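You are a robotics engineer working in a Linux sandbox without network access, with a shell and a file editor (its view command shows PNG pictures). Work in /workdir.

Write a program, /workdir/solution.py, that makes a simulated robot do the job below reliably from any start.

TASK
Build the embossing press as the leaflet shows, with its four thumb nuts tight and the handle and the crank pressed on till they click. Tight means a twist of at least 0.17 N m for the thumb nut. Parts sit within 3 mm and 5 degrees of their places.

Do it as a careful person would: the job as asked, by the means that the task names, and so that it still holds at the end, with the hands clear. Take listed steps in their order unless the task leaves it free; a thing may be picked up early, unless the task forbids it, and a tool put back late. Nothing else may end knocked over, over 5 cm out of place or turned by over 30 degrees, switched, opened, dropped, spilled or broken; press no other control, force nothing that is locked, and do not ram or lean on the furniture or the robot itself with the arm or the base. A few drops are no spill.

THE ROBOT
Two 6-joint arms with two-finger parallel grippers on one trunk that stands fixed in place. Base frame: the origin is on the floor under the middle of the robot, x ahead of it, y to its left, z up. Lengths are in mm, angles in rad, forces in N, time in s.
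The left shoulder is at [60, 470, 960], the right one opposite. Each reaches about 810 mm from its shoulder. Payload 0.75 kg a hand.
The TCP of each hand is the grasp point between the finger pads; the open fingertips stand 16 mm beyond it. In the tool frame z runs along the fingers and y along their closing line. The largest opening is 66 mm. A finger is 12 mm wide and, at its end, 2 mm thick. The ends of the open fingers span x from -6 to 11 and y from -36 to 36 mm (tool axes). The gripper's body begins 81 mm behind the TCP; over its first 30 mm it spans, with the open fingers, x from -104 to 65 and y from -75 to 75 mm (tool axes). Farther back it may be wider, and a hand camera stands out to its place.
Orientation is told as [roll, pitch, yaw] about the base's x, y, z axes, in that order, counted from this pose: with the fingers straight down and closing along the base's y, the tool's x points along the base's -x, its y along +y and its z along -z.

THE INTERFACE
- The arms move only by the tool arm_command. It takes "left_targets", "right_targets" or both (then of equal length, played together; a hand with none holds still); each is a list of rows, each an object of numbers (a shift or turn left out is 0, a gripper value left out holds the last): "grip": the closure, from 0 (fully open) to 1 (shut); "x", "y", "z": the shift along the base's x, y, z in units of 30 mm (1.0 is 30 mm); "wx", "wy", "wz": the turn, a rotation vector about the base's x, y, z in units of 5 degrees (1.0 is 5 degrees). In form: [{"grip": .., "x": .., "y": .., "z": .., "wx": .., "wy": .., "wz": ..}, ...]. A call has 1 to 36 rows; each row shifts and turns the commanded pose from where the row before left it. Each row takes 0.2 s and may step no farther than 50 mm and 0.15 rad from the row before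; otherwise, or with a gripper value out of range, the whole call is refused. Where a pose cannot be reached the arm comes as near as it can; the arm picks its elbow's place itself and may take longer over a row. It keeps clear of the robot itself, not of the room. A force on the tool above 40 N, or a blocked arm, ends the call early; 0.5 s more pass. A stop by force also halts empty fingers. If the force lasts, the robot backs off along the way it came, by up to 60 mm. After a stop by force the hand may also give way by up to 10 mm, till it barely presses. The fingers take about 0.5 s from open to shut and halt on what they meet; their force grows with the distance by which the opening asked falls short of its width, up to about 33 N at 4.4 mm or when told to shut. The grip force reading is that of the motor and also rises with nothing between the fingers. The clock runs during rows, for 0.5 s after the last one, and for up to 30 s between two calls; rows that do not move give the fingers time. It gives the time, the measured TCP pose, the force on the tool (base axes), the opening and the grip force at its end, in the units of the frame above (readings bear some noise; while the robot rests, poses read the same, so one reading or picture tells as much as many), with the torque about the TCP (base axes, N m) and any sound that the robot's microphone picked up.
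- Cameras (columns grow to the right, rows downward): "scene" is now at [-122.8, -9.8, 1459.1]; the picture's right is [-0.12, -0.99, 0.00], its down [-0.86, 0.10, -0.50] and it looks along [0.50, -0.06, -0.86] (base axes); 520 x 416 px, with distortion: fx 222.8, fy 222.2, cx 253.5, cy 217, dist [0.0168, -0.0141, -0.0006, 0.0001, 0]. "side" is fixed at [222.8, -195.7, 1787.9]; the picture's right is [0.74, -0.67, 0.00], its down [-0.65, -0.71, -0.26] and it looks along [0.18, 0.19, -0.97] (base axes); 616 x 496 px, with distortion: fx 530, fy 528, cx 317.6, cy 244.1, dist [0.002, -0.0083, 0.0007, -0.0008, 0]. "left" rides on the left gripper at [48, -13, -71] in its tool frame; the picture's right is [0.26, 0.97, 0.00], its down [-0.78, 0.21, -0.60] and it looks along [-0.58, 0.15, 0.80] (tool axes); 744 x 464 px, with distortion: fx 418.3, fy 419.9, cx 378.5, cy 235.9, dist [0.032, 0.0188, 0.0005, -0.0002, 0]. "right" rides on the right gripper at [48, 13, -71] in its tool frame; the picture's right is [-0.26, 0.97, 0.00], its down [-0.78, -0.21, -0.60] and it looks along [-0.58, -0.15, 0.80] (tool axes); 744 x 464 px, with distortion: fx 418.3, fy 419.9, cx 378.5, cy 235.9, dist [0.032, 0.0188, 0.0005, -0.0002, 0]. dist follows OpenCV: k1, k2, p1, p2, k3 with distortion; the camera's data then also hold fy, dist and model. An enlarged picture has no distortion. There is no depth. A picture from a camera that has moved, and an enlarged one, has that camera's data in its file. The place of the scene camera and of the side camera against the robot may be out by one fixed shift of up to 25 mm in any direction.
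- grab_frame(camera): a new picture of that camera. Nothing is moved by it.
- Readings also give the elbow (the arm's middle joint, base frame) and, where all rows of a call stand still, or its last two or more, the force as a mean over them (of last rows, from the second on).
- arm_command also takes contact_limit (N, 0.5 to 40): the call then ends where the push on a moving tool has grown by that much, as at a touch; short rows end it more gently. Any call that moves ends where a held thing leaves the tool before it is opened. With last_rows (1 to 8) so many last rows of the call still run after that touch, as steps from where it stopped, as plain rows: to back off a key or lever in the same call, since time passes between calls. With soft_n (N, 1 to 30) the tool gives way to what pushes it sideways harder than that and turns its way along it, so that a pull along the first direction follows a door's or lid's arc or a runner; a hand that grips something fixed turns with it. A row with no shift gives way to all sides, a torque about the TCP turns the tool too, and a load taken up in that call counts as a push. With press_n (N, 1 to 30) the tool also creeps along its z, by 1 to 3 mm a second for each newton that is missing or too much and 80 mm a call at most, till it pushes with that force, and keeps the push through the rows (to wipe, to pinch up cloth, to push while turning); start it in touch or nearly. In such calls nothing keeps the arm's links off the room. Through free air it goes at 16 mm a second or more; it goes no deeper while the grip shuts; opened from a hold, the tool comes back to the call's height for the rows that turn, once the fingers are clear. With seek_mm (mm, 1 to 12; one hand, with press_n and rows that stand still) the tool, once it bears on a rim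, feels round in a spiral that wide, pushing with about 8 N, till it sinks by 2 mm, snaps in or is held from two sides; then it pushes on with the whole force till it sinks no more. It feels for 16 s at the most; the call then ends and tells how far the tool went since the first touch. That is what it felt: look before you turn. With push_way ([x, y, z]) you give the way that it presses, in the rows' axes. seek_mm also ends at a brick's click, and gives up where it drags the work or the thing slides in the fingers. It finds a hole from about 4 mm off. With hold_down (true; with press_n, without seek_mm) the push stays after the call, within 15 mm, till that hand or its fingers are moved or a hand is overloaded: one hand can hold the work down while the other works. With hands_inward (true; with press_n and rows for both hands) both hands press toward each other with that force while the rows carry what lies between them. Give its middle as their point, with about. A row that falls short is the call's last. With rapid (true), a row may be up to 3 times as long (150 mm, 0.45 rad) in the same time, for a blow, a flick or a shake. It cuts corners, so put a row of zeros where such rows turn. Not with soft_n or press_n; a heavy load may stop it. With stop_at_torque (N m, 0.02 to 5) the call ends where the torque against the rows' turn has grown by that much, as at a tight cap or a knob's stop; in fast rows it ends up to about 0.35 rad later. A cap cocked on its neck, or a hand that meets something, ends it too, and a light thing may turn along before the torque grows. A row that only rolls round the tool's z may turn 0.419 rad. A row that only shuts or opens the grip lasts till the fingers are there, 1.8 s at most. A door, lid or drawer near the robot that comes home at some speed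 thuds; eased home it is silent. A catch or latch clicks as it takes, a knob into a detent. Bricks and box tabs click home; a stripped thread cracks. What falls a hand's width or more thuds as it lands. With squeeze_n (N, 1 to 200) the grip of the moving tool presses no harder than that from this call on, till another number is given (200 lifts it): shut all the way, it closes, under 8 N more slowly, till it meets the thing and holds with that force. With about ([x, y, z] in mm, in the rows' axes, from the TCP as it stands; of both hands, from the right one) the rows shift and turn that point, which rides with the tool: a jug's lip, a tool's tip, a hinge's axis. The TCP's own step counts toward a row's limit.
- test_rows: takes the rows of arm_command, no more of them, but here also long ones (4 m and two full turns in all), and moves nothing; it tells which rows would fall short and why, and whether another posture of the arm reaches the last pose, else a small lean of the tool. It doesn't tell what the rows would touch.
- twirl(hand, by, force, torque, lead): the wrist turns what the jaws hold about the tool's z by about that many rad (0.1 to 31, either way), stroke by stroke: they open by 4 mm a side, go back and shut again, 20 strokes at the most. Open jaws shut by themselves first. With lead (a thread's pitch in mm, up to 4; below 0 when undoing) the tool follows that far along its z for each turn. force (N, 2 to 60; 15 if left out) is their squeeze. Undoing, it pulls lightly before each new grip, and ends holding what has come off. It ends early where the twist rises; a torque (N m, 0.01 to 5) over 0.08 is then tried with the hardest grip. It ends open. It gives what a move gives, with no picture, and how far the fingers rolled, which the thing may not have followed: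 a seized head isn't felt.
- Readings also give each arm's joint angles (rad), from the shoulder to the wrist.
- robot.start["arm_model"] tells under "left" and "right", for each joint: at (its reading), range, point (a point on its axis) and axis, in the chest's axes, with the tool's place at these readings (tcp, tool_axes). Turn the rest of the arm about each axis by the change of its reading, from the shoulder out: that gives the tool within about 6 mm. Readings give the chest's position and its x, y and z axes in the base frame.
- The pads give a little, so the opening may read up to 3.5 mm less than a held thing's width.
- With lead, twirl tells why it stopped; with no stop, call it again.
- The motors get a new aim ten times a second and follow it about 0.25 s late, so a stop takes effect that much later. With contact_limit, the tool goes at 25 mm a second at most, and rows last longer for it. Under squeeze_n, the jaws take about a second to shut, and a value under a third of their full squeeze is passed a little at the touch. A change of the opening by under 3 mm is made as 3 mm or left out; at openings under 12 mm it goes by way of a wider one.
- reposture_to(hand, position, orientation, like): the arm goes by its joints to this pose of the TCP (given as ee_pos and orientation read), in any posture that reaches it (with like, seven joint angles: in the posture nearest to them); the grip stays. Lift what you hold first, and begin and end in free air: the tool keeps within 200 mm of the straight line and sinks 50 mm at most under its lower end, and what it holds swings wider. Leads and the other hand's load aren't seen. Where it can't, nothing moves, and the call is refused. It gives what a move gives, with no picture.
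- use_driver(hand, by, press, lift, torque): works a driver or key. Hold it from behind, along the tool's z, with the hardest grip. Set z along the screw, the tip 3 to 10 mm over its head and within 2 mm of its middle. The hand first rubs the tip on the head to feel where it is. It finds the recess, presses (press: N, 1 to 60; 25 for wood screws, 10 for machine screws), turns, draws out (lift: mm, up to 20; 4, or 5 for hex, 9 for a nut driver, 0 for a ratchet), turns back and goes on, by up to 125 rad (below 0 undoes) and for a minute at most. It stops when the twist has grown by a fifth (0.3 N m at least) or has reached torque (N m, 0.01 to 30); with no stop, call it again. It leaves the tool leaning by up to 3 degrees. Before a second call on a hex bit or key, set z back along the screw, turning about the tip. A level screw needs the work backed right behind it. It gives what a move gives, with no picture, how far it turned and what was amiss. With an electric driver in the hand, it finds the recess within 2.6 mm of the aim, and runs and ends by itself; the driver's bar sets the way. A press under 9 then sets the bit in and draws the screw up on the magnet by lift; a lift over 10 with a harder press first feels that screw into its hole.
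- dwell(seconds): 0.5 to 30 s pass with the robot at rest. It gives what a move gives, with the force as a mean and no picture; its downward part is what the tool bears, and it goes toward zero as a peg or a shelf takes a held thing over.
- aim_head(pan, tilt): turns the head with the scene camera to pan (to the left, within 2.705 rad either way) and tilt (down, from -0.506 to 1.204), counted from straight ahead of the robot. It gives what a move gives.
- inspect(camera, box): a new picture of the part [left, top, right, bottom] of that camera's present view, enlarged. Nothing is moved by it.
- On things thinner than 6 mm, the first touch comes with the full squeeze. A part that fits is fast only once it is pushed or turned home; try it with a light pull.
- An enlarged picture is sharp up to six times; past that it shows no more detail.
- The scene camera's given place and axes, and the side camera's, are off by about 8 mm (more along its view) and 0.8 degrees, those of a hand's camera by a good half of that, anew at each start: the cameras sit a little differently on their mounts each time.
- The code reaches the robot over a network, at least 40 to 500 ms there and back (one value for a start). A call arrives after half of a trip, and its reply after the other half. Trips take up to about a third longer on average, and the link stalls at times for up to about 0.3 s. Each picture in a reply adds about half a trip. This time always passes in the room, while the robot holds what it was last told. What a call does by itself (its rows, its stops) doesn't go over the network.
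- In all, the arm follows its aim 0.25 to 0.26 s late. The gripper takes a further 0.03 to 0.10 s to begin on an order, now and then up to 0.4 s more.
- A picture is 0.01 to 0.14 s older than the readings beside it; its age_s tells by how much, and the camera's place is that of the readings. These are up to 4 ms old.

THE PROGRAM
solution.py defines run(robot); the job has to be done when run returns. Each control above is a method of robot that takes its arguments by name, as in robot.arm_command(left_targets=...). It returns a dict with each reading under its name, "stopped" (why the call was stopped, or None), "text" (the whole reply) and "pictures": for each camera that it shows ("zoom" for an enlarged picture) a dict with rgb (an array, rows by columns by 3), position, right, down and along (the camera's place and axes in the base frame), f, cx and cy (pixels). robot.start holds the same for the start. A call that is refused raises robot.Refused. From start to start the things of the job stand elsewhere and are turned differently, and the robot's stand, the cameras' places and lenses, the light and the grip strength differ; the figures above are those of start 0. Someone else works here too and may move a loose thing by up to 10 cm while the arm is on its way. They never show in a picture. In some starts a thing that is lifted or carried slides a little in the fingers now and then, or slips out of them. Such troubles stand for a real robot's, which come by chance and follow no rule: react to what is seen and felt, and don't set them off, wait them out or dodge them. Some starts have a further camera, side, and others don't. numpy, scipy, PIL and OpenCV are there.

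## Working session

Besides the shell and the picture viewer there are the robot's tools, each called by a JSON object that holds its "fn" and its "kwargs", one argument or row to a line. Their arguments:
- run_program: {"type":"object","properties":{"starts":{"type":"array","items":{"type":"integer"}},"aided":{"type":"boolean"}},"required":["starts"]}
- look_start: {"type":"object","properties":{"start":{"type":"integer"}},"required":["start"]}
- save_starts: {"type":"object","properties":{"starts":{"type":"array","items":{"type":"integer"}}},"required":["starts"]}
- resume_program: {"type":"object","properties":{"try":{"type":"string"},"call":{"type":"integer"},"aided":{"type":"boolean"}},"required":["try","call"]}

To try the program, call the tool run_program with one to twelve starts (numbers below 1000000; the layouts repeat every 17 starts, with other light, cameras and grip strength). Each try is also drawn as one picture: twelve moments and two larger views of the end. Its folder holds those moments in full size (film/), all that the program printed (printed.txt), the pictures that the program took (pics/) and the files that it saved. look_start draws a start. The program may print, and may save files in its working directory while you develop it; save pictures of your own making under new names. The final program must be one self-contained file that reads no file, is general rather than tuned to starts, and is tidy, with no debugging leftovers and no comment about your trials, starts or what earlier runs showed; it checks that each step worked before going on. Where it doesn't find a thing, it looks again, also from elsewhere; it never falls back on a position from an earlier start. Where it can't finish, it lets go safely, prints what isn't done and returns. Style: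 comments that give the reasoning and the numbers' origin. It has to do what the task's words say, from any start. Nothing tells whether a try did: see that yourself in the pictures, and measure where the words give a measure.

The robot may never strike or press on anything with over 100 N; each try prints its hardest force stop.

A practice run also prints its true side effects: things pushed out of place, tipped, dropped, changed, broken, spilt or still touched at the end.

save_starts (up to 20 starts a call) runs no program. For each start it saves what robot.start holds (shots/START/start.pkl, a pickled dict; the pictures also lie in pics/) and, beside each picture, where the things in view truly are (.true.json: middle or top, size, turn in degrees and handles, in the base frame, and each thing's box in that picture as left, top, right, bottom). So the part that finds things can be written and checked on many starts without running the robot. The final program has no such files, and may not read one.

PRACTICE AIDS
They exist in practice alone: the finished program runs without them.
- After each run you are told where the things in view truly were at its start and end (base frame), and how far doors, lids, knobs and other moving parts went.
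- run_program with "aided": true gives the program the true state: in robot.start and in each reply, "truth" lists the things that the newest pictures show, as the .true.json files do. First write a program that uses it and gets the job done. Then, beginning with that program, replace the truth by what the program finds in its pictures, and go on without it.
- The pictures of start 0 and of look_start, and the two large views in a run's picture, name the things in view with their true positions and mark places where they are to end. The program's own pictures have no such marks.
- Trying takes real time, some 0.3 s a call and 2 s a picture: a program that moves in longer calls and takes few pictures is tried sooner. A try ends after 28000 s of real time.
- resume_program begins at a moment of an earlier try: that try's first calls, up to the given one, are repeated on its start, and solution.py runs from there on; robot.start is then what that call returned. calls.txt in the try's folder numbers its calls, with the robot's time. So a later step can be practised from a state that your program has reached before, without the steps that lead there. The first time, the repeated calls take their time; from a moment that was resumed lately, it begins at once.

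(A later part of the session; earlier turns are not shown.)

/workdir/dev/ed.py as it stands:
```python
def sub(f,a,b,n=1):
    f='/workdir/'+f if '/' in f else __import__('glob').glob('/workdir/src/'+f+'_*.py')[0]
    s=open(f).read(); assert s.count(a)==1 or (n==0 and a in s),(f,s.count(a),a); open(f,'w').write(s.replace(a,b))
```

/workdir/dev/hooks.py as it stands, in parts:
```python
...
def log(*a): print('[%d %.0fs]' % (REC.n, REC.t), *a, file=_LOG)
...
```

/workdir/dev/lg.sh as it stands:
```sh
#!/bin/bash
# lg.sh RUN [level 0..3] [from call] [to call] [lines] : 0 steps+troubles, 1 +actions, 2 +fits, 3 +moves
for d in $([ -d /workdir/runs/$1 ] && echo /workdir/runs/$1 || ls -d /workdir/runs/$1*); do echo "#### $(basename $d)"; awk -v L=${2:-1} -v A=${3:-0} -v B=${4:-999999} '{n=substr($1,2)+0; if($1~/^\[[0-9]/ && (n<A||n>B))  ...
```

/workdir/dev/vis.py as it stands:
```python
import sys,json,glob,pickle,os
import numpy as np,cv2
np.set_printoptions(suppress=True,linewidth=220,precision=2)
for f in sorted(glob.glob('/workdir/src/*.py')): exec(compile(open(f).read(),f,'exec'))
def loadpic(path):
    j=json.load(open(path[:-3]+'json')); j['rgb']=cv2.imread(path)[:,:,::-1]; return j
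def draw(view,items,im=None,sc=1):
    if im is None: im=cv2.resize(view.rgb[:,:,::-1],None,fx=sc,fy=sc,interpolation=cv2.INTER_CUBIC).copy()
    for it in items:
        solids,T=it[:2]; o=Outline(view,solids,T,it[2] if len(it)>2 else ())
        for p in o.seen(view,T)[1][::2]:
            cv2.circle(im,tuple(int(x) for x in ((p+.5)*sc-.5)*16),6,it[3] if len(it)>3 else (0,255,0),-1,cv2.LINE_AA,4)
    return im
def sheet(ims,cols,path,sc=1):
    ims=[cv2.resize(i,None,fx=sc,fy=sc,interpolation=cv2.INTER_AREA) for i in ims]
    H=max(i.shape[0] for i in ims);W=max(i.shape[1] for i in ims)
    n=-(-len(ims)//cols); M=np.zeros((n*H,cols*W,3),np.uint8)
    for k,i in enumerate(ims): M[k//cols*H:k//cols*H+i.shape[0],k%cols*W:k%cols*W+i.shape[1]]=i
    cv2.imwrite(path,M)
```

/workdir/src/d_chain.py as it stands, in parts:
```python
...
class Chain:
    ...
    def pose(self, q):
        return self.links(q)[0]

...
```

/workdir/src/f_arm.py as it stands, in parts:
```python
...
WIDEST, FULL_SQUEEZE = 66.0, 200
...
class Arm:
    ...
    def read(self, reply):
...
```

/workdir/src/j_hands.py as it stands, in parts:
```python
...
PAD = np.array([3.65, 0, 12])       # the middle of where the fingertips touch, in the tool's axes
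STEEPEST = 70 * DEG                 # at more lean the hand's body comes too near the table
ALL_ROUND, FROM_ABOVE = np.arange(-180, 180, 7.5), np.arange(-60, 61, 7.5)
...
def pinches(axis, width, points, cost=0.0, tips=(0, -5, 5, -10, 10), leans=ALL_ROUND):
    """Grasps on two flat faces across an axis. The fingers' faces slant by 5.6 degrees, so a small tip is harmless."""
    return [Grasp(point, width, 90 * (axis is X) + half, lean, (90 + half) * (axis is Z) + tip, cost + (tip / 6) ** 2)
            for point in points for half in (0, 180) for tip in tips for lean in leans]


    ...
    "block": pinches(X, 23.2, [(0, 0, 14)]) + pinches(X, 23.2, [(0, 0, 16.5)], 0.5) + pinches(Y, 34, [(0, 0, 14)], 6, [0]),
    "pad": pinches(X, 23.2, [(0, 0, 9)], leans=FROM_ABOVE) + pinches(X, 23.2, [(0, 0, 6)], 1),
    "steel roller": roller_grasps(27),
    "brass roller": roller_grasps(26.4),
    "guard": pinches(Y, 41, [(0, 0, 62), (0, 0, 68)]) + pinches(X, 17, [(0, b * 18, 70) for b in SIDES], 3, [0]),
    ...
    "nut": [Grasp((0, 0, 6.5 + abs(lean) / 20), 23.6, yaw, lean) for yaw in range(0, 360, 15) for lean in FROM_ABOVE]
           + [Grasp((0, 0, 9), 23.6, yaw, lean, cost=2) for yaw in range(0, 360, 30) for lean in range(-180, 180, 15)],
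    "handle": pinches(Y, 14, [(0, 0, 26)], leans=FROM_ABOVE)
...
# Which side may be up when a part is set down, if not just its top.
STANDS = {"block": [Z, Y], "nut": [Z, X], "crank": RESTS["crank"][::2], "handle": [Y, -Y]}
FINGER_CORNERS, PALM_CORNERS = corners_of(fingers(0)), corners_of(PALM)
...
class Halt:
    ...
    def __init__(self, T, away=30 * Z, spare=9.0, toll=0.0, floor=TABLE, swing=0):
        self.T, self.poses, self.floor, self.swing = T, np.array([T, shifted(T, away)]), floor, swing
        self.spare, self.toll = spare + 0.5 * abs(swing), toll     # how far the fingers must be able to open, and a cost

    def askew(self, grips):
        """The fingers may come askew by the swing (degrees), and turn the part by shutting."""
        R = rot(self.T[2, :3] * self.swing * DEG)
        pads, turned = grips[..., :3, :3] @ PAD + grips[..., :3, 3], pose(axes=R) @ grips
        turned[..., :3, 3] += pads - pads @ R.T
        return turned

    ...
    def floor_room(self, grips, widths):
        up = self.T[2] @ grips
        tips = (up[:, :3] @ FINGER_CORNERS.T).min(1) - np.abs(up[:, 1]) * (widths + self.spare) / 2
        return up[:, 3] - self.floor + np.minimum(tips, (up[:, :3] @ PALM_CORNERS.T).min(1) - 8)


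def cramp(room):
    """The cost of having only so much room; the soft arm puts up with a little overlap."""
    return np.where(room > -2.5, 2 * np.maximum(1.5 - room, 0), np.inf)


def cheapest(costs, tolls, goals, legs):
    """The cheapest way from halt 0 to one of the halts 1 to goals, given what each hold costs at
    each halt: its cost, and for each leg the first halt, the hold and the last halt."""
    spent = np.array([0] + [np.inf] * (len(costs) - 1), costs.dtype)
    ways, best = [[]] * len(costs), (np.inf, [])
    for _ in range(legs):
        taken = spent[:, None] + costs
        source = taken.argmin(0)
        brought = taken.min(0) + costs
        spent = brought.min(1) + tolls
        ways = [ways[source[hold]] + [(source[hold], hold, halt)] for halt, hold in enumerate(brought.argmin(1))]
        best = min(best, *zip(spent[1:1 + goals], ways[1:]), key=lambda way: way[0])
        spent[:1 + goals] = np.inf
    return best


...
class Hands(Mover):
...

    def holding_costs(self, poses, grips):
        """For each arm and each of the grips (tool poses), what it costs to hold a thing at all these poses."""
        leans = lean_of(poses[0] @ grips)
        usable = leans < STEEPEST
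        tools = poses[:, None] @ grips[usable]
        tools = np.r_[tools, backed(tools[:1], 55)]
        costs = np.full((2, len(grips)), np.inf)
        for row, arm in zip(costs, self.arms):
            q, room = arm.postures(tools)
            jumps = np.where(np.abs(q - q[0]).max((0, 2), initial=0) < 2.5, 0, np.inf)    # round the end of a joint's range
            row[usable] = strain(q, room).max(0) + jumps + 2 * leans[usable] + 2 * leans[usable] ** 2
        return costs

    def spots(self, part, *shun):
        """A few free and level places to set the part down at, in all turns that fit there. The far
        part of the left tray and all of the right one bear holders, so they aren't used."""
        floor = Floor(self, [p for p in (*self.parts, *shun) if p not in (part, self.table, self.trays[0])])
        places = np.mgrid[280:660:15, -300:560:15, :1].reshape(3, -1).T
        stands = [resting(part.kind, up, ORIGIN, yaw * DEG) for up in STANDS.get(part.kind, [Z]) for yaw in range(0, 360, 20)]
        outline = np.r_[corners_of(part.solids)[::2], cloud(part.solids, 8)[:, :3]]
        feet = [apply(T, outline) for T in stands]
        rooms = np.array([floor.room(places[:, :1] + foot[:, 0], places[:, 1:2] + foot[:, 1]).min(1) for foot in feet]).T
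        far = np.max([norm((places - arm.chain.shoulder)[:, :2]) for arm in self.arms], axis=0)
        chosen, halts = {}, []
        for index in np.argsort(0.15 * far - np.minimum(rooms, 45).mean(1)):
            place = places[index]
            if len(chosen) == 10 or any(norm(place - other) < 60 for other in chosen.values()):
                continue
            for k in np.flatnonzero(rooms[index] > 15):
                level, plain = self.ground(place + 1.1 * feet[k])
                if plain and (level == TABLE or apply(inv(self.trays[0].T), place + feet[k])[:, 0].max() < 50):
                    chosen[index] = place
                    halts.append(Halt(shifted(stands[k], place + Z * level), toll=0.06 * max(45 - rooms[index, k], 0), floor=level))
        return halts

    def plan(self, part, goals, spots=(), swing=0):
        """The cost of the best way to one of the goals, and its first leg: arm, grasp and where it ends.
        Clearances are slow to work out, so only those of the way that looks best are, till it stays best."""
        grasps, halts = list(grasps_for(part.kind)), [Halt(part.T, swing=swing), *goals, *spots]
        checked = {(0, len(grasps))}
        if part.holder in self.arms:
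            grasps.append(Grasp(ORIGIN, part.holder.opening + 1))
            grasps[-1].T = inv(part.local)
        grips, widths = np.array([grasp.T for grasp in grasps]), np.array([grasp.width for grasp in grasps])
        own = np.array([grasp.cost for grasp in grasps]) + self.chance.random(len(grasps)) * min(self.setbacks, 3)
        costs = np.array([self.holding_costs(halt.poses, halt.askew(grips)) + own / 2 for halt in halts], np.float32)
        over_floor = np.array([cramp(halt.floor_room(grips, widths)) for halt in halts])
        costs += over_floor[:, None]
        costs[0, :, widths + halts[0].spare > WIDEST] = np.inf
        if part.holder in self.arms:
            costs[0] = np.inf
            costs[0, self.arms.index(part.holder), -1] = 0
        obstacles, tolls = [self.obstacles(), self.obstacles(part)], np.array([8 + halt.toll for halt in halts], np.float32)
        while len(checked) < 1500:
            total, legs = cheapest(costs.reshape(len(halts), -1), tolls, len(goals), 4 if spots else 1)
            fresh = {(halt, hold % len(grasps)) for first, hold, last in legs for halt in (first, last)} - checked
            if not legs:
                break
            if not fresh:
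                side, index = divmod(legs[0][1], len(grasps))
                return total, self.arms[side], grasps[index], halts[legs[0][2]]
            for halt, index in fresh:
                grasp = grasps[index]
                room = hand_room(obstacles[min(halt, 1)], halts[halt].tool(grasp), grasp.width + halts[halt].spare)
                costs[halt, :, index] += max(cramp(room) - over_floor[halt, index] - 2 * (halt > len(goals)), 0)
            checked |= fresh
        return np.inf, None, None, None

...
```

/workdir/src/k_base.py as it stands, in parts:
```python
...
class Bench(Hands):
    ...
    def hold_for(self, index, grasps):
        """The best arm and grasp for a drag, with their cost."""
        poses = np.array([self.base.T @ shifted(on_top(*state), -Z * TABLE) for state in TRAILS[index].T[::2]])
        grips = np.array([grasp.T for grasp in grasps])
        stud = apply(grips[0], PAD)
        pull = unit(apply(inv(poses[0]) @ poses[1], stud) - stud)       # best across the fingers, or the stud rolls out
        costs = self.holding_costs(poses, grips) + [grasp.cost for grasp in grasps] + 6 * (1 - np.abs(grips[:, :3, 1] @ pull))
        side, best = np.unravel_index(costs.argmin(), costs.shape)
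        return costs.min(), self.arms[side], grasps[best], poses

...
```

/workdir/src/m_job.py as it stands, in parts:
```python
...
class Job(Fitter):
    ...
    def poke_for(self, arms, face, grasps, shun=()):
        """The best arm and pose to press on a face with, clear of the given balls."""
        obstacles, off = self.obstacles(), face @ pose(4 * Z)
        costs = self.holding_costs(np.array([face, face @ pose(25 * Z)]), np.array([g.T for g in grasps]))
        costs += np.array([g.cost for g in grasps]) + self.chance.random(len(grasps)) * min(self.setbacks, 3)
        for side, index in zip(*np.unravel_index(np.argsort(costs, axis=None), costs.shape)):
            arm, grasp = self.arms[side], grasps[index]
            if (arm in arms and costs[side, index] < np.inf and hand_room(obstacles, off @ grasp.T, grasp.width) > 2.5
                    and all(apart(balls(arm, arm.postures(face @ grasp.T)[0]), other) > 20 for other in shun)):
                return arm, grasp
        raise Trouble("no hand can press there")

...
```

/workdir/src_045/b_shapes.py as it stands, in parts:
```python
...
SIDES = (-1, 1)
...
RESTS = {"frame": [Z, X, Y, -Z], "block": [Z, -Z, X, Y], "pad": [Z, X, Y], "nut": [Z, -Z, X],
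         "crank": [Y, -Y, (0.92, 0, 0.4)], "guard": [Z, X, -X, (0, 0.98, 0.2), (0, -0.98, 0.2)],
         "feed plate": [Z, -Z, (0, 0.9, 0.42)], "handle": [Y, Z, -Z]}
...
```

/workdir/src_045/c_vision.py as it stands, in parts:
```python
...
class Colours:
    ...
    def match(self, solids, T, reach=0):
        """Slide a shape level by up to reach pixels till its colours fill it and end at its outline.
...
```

```bash
cd /workdir && cat > /tmp/e5.py <<'E'
exec(open('/workdir/dev/ed.py').read())
sub('j','for yaw in range(0, 360, 30) for lean in range(-180, 180, 15)],','for yaw in range(0, 360, 30) for lean in ALL_ROUND],')
sub('j','''    "pad": pinches(X, 23.2, [(0, 0, 9)], leans=FROM_ABOVE) + pinches(X, 23.2, [(0, 0, 6)], 1),
''','''    "pad": pinches(X, 23.2, [(0, 0, 9)], leans=FROM_ABOVE) + pinches(X, 23.2, [(0, 0, 6)], 1)
           + pinches(Y, 34, [(a * 9, 0, 6) for a in SIDES], 6, [0]),
''')
sub('j','''STANDS = {"block": [Z, Y], "nut": [Z, X], "crank": RESTS["crank"][::2], "handle": [Y, -Y]}''','''STANDS = {"frame": [Z, X, -X, Y, -Y], "block": [Z, Y, -Y, X, -Z], "pad": [Z, Y, X], "guard": [Z, X, -X],
          "nut": RESTS["nut"], "crank": RESTS["crank"], "handle": [Y, -Y]}''')
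sub('j','toll=0.06 * max(45 - rooms[index, k], 0), floor=level))','toll=toll, floor=level))')
sub('j','''                    chosen[index] = place
''','''                    chosen[index], toll = place, 0.06 * max(45 - rooms[index, k], 0)
''')
E
python /tmp/e5.py; export OMP_NUM_THREADS=1 ONLY=none X=dev/drops.py N=3; time (KINDS="frame,block,pad" timeout 560 python dev/mock.py 3 > /tmp/m1.txt 2>&1 & KINDS="guard,nut,crank" timeout 560 python dev/mock.py 3 > /tmp/m2.txt 2>&1; wait; cat /tmp/m1.txt /tmp/m2.txt | sed 's/([-0-9.]*)//g' | cut -c1-200)
```

```text
frame [0.0, 0.0, 1.0] R15>15 | R23>22 | L15>15
frame [1.0, 0.0, 0.0] R0 R23 R15>15 | R8 R23 R15>15 | L45>45
frame [0.0, 1.0, 0.0] L38 L60>30 | L0 L60>30 | L23 L60>30
frame [-0.0, -0.0, -1.0] R23 sw-45 L60>30 | R30 L60>30 | L30 sw-15 L45>45
block [0.0, 0.0, 1.0] R38 L15>15 | R38 L15>15 | R12>12
guard [0.0, 0.0, 1.0] R0 L0>0 | L0>0 | L0>0
guard [1.0, 0.0, 0.0] SHOVE0 !!there is no way to take the  | R45 L0>0 | SHOVE1 !!there is no way to take the 
guard [-1.0, -0.0, -0.0] L30>60 | R15 R30 L0>0 | R45 L0>0
guard [0.0, 1.0, 0.2] R41 LACK7 L0>0 | SHOVE1 !!there is no way to take the  | L11 L0>0
guard [0.0, -1.0, 0.2] L68>10 | R26 L23>22 | R26 L0>0
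nut [0.0, 0.0, 1.0] L15>15 | R45>45 | L8>8
nut [-0.0, -0.0, -1.0] L52 sw45 L45>45 | SHOVE0 !!there is no way to take the  | SHOVE1 !!there is no way to take the 
nut [1.0, 0.0, 0.0] L30 L45>45 | R40>53 | L47>45
crank [0.0, 1.0, 0.0] R18 L36 L1 R46>30 | L53 L1 R46>30 | L48 L1 R46>30
crank [-0.0, -1.0, -0.0] L18 L52 R46>30 | SHOVE0 !!there is no way to take the  | L48 R46>30
crank [0.9, 0.0, 0.4] R17 R22>46 | L28 R46>30 | L1 R46>30
real	9m20.018s
user	13m13.077s
sys	0m36.366s
```

```bash
cd /workdir && cat > /tmp/e5.py <<'E'
exec(open('/workdir/dev/ed.py').read())
sub('j','''        costs = np.array([self.holding_costs(halt.poses, halt.askew(grips)) + own / 2 for halt in halts], np.float32)
        over_floor = np.array([cramp(halt.floor_room(grips, widths)) for halt in halts])
        costs += over_floor[:, None]
''','''        for halt in halts:
            if halt.known_for != (len(grips), grips[-1].tobytes()):
                halt.known_for, halt.over_floor = (len(grips), grips[-1].tobytes()), cramp(halt.floor_room(grips, widths))
                halt.costs = self.holding_costs(halt.poses, halt.askew(grips), halt.over_floor)
        costs = np.array([halt.costs + own / 2 for halt in halts], np.float32)
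''')
sub('j','''    def holding_costs(self, poses, grips):''','''    def holding_costs(self, poses, grips, extra):''')
sub('j','usable = leans < STEEPEST','usable = (leans < STEEPEST) & np.isfinite(extra)')
sub('j','''2 * leans[usable] ** 2
        return costs
''','''2 * leans[usable] ** 2
        return costs + extra
''')
sub('k','self.holding_costs(poses, grips) + [grasp.cost for grasp in grasps] + 6','self.holding_costs(poses, grips, [grasp.cost for grasp in grasps]) + 6')
sub('m','''        costs = self.holding_costs(np.array([face, face @ pose(25 * Z)]), np.array([g.T for g in grasps]))
        costs += np.array([g.cost for g in grasps]) + self.chance.random(len(grasps)) * min(self.setbacks, 3)
''','''        costs = self.holding_costs(np.array([face, face @ pose(25 * Z)]), np.array([g.T for g in grasps]), self.liking(grasps))
''')
sub('j','''        own = np.array([grasp.cost for grasp in grasps]) + self.chance.random(len(grasps)) * min(self.setbacks, 3)
''','''        own = self.liking(grasps)
''')
sub('j','''    def holding_costs(''','''    def liking(self, grasps):
        """The grasps' own costs, shuffled a little after a setback so that another is tried."""
        return np.array([grasp.cost for grasp in grasps]) + self.chance.random(len(grasps)) * min(self.setbacks, 3)

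    def holding_costs(''')
sub('j','''open, and a cost
''','''open, and a cost
        self.known_for = self.over_floor = self.costs = None       # what the grasps cost here, once worked out
''')
sub('j','''            for halt, index in fresh:
                grasp = grasps[index]
''','''            if len(checked) > 20:       # in a tight place, the next best grasps there are checked in one go
                fresh |= {(halt, index) for halt, _ in fresh for index in np.argsort(costs[halt].min(0))[:12]} - checked
            for halt, index in fresh:
                grasp = grasps[index]
''')
sub('j','''                costs[halt, :, index] += max(cramp(room) - over_floor[halt, index] - 2 * (halt > len(goals)), 0)''','''                costs[halt, :, index] += max(cramp(room) - min(halts[halt].over_floor[index], 8) - 2 * (halt > len(goals)), 0)''')
sub('j','while len(checked) < 1500:','while len(checked) < 2500:')
E
python /tmp/e5.py; export OMP_NUM_THREADS=1 ONLY=none X=dev/drops.py N=2; time (KINDS="block" timeout 200 python -m cProfile -s tottime dev/mock.py 3 > /tmp/m1.txt 2>&1 & KINDS="pad" timeout 200 python dev/mock.py 3 > /tmp/m2.txt 2>&1; wait; (head -18 /tmp/m1.txt; cat /tmp/m2.txt) | sed 's/([-0-9.]*)//g' | cut -c1-200)
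```

```text
block [0.0, 0.0, 1.0] R12>12 | L15>15
block [-0.0, -0.0, -1.0] L53 L30>60 | R38 sw-30 R23 L30>60
block [1.0, 0.0, 0.0] R38 L23>23 | L15 L38 L15>15
block [0.0, 1.0, 0.0] L30>60 | R15 L30>60
         29812479 function calls (29754467 primitive calls) in 143.288 seconds

   Ordered by: internal time

   ncalls  tottime  percall  cumtime  percall filename:lineno(function)
    13592   31.357    0.002   31.357    0.002 {method 'argmin' of 'numpy.ndarray' objects}
  5344386   28.125    0.000   28.125    0.000 {method 'reduce' of 'numpy.ufunc' objects}
     1672   19.040    0.011   55.877    0.033 j_hands.py:108(cheapest)
    97246   18.310    0.000   48.372    0.000 i_plan.py:27(gap)
   572128    4.811    0.000   10.703    0.000 a_geom.py:186(depth_in)
   167805    4.540    0.000    4.933    0.000 d_chain.py:11(spun)
    48087    2.532    0.000   54.632    0.001 i_plan.py:42(clearance)
    15255    2.239    0.000   13.158    0.001 d_chain.py:51(solve)
   252393    2.071    0.000    2.142    0.000 a_geom.py:63(apply)
pad [0.0, 0.0, 1.0] R10>10 | L0>0
pad [1.0, 0.0, 0.0] L30 sw-30>60 | L30>60
pad [0.0, 1.0, 0.0] R30 sw-15 L30>60 | R38 sw-45 L30>60
real	2m23.462s
user	2m55.954s
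sys	0m5.615s
```

```bash
cd /workdir && cat > /tmp/e5.py <<'E'
exec(open('/workdir/dev/ed.py').read())
sub('j','''        taken = spent[:, None] + costs
        source = taken.argmin(0)
        brought = taken.min(0) + costs
        spent = brought.min(1) + tolls
        ways = [ways[source[hold]] + [(source[hold], hold, halt)] for halt, hold in enumerate(brought.argmin(1))]
''','''        reached = np.r_[0, np.flatnonzero(spent + tolls.min() < best[0])]
        taken = spent[reached, None] + costs[reached]
        brought = taken.min(0) + costs
        holds, spent = brought.argmin(1), brought.min(1) + tolls
        sources = reached[taken[:, holds].argmin(0)]
        ways = [ways[source] + [(source, hold, halt)] for halt, (source, hold) in enumerate(zip(sources, holds))]
''')
# knob grasps only turn the crank over
sub('j','''        costs[0, :, widths + halts[0].spare > WIDEST] = np.inf
''','''        costs[0, :, widths + halts[0].spare > WIDEST] = np.inf
        if part.kind == "crank":        # held by its knob, it hides the shaft from the hand's camera
            costs[1:1 + len(goals), :, (grips @ np.r_[PAD, 1])[:, 2] < -20] += 15
''')
E
python /tmp/e5.py; cat runs/045_*/log.txt | awk '/== STEP/{s=$7 ($8=="cpu"?"":$8)} / insert /{n=0; l=$6; on=1} on&&/ study /{n++} on&&(/let_go/||/TROUBLE/){out[s]=out[s] " " l ":" n (/TROUBLE/?"!":""); on=0} END{for(k in out) print k, out[k]}'
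```

```text
guard  9:4 0:4 5:4 0:4 13:4 9:4 9:4 25:4
nut  15:3 1:3 15:5 0:3 22:3 8:3 8:3 22:9
pad  9:4 15:4 0:4 8:4 8:4 16:6 1:4 15:4 15:6 37:4 8:4 7:4 1:4 8:6 15:6 29:4
block  15:4 23:4 8:4 24:6 38:26! 37:26! 37:4 37:4 14:4 15:4 0:4 7:4 15:4 15:4 14:6 30:4 7:4 22:26! 23:26! 23:26! 23:26! 23:26! 15:4 15:4 7:8 15:4 8:4 15:4 0:4 15:4 15:4 31:4 16:26 30:10 15:4 15:4 8:4 8:8 15:4 15:8 0:6 15:4 22:4 22:4 15:26 23:6
frame  0:5 16:5 22:15 30:25! 33:25! 37:11 0:5 1:0! 1:5 0:3 1:9 2:13 15:9 1:3 8:3 1:25! 1:3 8:5 8:5 22:19 0:17 8:5 0:5 8:3 8:3 23:25
feedplate  19:4 27:4 17:4 17:4 18:4 17:4 17:4 19:8 17:4 18:4 18:4 17:4 17:8 19:4 21:4 17:4
brassroller  8:4 1:4 2:4 2:4 2:4 8:4 9:6 1:6
crank  53:3 45:0! 45:0! 45:3 45:9 45:1! 46:1! 38:3 24:25! 32:11
bridge  7:3 0:7 0:3 0:3 1:3 0:3 0:5 0:3
steelroller  50:20 0:8 0:6! 1:6 0:4 1:4 0:14 0:4 0:10 1:4
```

```bash
cd /workdir && cat > dev/seq.sh <<'E'
#!/bin/bash
# seq.sh RUNPREFIX kindregex minstudies : study sequences of long insertions
for r in /workdir/runs/$1*; do awk -v R=$(basename $r | sed 's/.*start/s/') -v K="$2" -v M=$3 '/== STEP/{s=$7 $8; k=$5} / insert /{n=0; o=R " step" k " " $1 " " $4 $6; on=(s~K)} on&&/ study /{n++; match($0,/rel \[[^]]*\]/); a=substr($0,RSTART+5,RLENGTH-6); split(a,v," "); match($0,/yaw [-0-9.]*/); y=substr($0,RSTART+4,RLENGTH-4); if(n>1) o=o sprintf(" %.1f,%.1f,%s|%.0f",v[1],v[2],y,v[3])} on&&(/let_go/||/TROUBLE/){if(n>=M) print substr(o,1,'${4:-260}') (/TROUBLE/?" !":""); on=0}' $r/log.txt; done | sed 's/\([ ,-]\)0\./\1./g'
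E
chmod +x dev/seq.sh; dev/seq.sh 045 'frame|block' 9 230 | grep -v "^s13"
```

```text
s1 step3 [109 left22 .1,.8,-.2|104 1.4,1.7,-.2|94 -.1,.2,-.1|97 -.3,1.3,.2|22 -.1,1.3,.3|31 .0,1.4,.2|21 .5,-.3,-.2|23 -.4,1.1,-.2|20 .4,-.3,-.3|26 .0,2.5,.4|5 .2,-.2,-.1|7 .1,1.3,-.1|4 .4,-.3,-.4|6 
s1 step4 [199 left30 -.3,-.2,.1|97 .5,1.1,-.3|24 .4,-.5,.0|27 .6,.3,.0|24 .2,-.9,.2|27 1.1,.6,.0|25 -.1,-.1,-.1|28 .7,-.6,.0|24 .1,.3,-.2|28 .1,-.8,.2|23 .4,.4,-.2|28 .3,.5,.0|23 .0,-.2,.1|27 0 !
s1 step4 [305 left33 .9,.7,.2|99 .2,.2,.1|92 -.1,1.5,-.0|100 .8,1.3,-.1|93 -.1,.7,.1|96 1.4,.9,-.3|82 .1,.1,-.1|86 .1,.6,.1|81 .6,.2,.2|86 1.7,1.3,.0|81 .2,-.1,.1|85 1.1,1.0,-.1|81 1.2,.7,-.0|85 1.6, !
s1 step4 [425 left37 .2,1.3,-.1|100 -.3,-.5,.0|92 -1.1,-.3,.2|94 .1,3.1,-.0|94 .1,-.1,-.1|96 1.0,4.3,-.1|94 -.5,-1.2,.0|97 .1,1.3,-.0|95 -.3,1.4,.2|100 .6,.6,-.3|-0
s1 step5 [530 left38 -.6,1.0,-.3|77 -.1,-1.0,.9|69 .6,.4,-.0|65 -.0,.3,-.0|66 .1,.5,.2|43 .3,-.5,.1|47 -.4,.3,.0|42 .5,.4,.0|44 .1,.4,.3|43 -.3,-.7,.1|46 .5,-.3,.1|41 .4,.4,.2|46 .2,.4,.2|41 -0 !
s1 step5 [650 left37 .3,1.1,-.2|76 -.4,.1,-.2|70 -.6,.4,.2|65 .4,.4,-.1|69 -.2,.3,.1|65 .2,1.4,-.0|69 1.1,1.4,.1|67 .8,1.2,-.3|75 1.5,1.9,.1|67 1.7,.5,-.3|69 .7,1.6,-.1|67 .4,.2,.1|71 .9,1.6,.0|67 .2, !
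s12 step4 [109 left1 .5,-.1,.2|97 .2,.8,.3|58 -.2,-.5,.3|61 .1,.2,-.1|46 .9,.7,-.1|54 .3,.4,.0|43 -.6,-.6,.3|45 -.1,.8,.1|2
s3 step3 [145 left1 -.2,.2,.2|98 .4,.7,.3|93 -.0,.9,.1|97 .3,.8,.2|72 .1,.6,-.1|78 .3,.7,.2|72 .2,.6,-.1|75 .2,.8,.0|72 -.6,-.9,.0|75 .3,.6,.1|72 -.3,-.9,-.1|75 .3,.5,.1|72 .2,.1,.1|76 .4,. !
s4 step4 [154 left22 -.2,1.3,.3|104 -.2,.7,-.0|92 -.5,.2,-.2|95 -.1,.6,-.0|19 -.3,.3,-.1|25 1.1,.9,-.0|18 -.4,-.7,-.0|20 -.3,-.0,-.2|16 -.2,-.5,.4|24 .8,.8,.2|14 .3,-.6,.1|16 1.1,.8,.0|5 -.5,-.7,
s4 step8 [445 left16 -.1,1.1,-.1|46 -.3,.5,-.1|42 .1,.5,-.0|8 .4,-.1,.2|10 .3,.4,.1|8 .3,-.6,-.0|9 .5,.4,.1|8 .4,.2,-.3|12 .5,.4,.1|8 .5,.3,.2|10 .2,.5,.1|8 .2,-.6,.2|12 .3,.4,.1|8 .4,-.4,-0
s4 step9 [573 left30 -.3,.3,-.1|50 -.1,.3,-.1|41 .6,.5,-.2|37 -.4,.4,-.0|40 .6,.6,.0|38 .3,.1,-.1|41 .6,.2,-.0|3 -.7,-.9,-.0|4 .5,.3,.3|0
s6 step3 [101 left0 -.2,.1,-.0|96 .5,.7,.1|73 .4,-.3,.2|75 .6,1.2,-.1|25 -.4,.3,.1|28 .4,1.4,.2|24 -.1,.1,.0|28 .0,.7,.1|12 .5,-.7,.3|17 .0,.6,.1|11 .3,-.9,-.1|14 .3,.5,-.1|11 .8,.2,.1|15 .1,0
s9 step4 [150 left23 .0,.3,-.1|96 -.1,2.3,-.0|94 .9,-.2,.2|97 .6,1.2,.3|72 .6,-.4,-.2|75 .9,1.3,.1|61 .0,-.0,.2|64 -.6,1.2,.4|59 .7,-.1,-.3|62 -.1,.5,.1|58 .5,.1,-.1|61 -.4,1.2,-.0|57 -.1,-.2,.1|6
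s9 step8 [404 left15 -.8,.3,-.1|50 .0,.4,.0|42 -.2,.5,.1|8 .5,-.5,-.2|11 -.2,.4,.2|8 -.3,.4,.1|12 .6,.4,.3|8 .5,-.0,-.1|11 .6,.5,.2|8 -.1,-.1,-.2|10 -.1,.4,-.0|8 .7,.2,.3|11 .1,.4,.1|8 .2,-0
```

```bash
cd /workdir && dev/lg.sh 045_start3 3 163 186 40 | grep -v " fit " | cut -c1-100; echo; dev/lg.sh 045_start6 3 110 140 40 | grep -v " fit " | cut -c1-100
```

```text
#### 045_start3
[163 316s] mv l 1 free [0.1 -0.5 1 -0.1 -0 0.2] F[-3 4 -2] w15.4 tw -0.01
[164 317s] mv l 1 free [0.5 -0.2 1 -0 -0.1 0.2] F[-0 1 -1] w15.4 tw -0.00
[166 317s] study True rel [-0 0.9 97.3] h 97.3 tilt 0.2 yaw 0.1 F[-0 1 -1] w15.4
[167 319s] mv l 1 free [-0.4 -0.4 -0.3 -0.2 0.1 -0.3] F[3 -3 -1] w15.4 tw 0.03
[168 320s] mv l 1 free [0 0.2 -0.2 0 -0.1 -0] F[-1 2 -2] w15.4 tw 0.02
[169 322s] mv l 4 [0.2 -0.4 1.6 -0.2 -0.2 0.1] F[-0 -0 2] w15.4 tw -0.02
[170 324s] mv l 6 [0.3 -0.5 1.8 -0.2 -0.1 0.1] F[-0 -0 1] w15.4 tw 0.05
[171 326s] mv l 6 [0.4 -0.5 9.2 -0.5 -0.3 0.1] F[-1 3 15] w15.4 tw 0.05
[173 326s] study True rel [0.3 0.8 72.4] h 72.4 tilt 0.3 yaw 0.2 F[-1 3 15] w15.4
[174 328s] mv l 2 [0.1 -0.1 -0.6 0.2 0.1 0.1] F[0 1 -5] w15.4 tw -0.01
[175 329s] mv l 1 free [0.1 0.7 -0.7 0 0 0.2] F[4 -6 -1] w15.4 tw 0.00
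[176 330s] mv l 1 free [0.7 -0 2.5 0 0 -0.1] F[-3 5 -4] w15.4 tw 0.06
[178 330s] study True rel [0.1 0.6 78.2] h 78.2 tilt 0.1 yaw -0.1 F[-3 5 -4] w15.4
[179 333s] mv l 5 [0.7 -0.1 5.4 0 0.1 0.3] F[-2 3 11] w15.4 tw 0.03
[181 333s] study True rel [0.3 0.7 72.4] h 72.4 tilt 0.0 yaw 0.2 F[-2 3 11] w15.4
[182 336s] mv l 2 [-0.1 0.1 -1.2 0.1 0.1 -0.1] F[1 -1 -4] w15.4 tw -0.01
[183 337s] mv l 1 free [-0.1 -0.5 -0.7 -0 0 -0] F[2 -3 -2] w15.4 tw 0.04
[184 338s] mv l 1 free [-0.1 -0.5 -0.7 -0 0 -0] F[3 -4 -2] w15.4 tw 0.04
[186 338s] study True rel [0.2 0.6 75.2] h 75.2 tilt 0.0 yaw -0.1 F[3 -4 -2] w15.4

#### 045_start6
[125 244s] study True rel [0.6 1.2 24.7] h 24.7 tilt 0.2 yaw -0.1 F[-1 0 2] w15.2
[126 246s] mv l 2 [0.4 -0.3 -1.2 -0.1 -0 -0.1] F[2 -2 -4] w15.2 tw 0.04
[127 247s] mv l 1 free [0.1 -0.7 0.3 -0.1 0.2 -0.2] F[7 -8 -2] w15.2 tw -0.01
[128 248s] mv l 1 free [0.1 0 0.2 -0.2 -0.4 0] F[7 -8 -2] w15.2 tw 0.01
[130 248s] study True rel [-0.4 0.3 28.4] h 28.4 tilt 0.3 yaw 0.1 F[7 -8 -2] w15.2
[131 251s] mv l 4 [0.6 -1 4.5 -0.4 -0.3 0.1] F[-0 0 0] w15.2 tw -0.02
[133 251s] study True rel [0.4 1.4 24.4] h 24.4 tilt 0.5 yaw 0.2 F[-0 0 0] w15.2
[134 254s] mv l 2 [0.7 -0.1 2.8 0.2 0.1 0.1] F[-1 1 -4] w15.2 tw -0.02
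[135 255s] mv l 1 free [0.3 0 0 0 -0.2 -0.1] F[4 -5 -1] w15.2 tw -0.03
[137 255s] study True rel [-0.1 0.1 27.6] h 27.7 tilt 0.2 yaw 0.0 F[4 -5 -1] w15.2
[138 258s] mv l 4 [-0 0.1 2.8 -0.1 0 0.1] F[1 -1 -0] w15.2 tw -0.02
[139 260s] mv l 6 [0.4 -0.8 5.7 -0.3 -0.2 -0] F[1 -0 1] w15.2 tw 0.02
```

```bash
cd /workdir && wc -l src/*.py && ls runs | tail -15
```

```text
   231 src/a_geom.py
   133 src/b_shapes.py
   321 src/c_vision.py
    72 src/d_chain.py
   114 src/e_belief.py
   217 src/f_arm.py
   101 src/g_sight.py
   129 src/h_survey.py
   294 src/i_plan.py
   365 src/j_hands.py
   135 src/k_base.py
   206 src/l_fit.py
   204 src/m_job.py
  2522 total
044_start3
044_start4
044_start8
045_start0
045_start1
045_start10
045_start12
045_start13
045_start2
045_start3
045_start4
045_start6
045_start7
045_start8
045_start9
```

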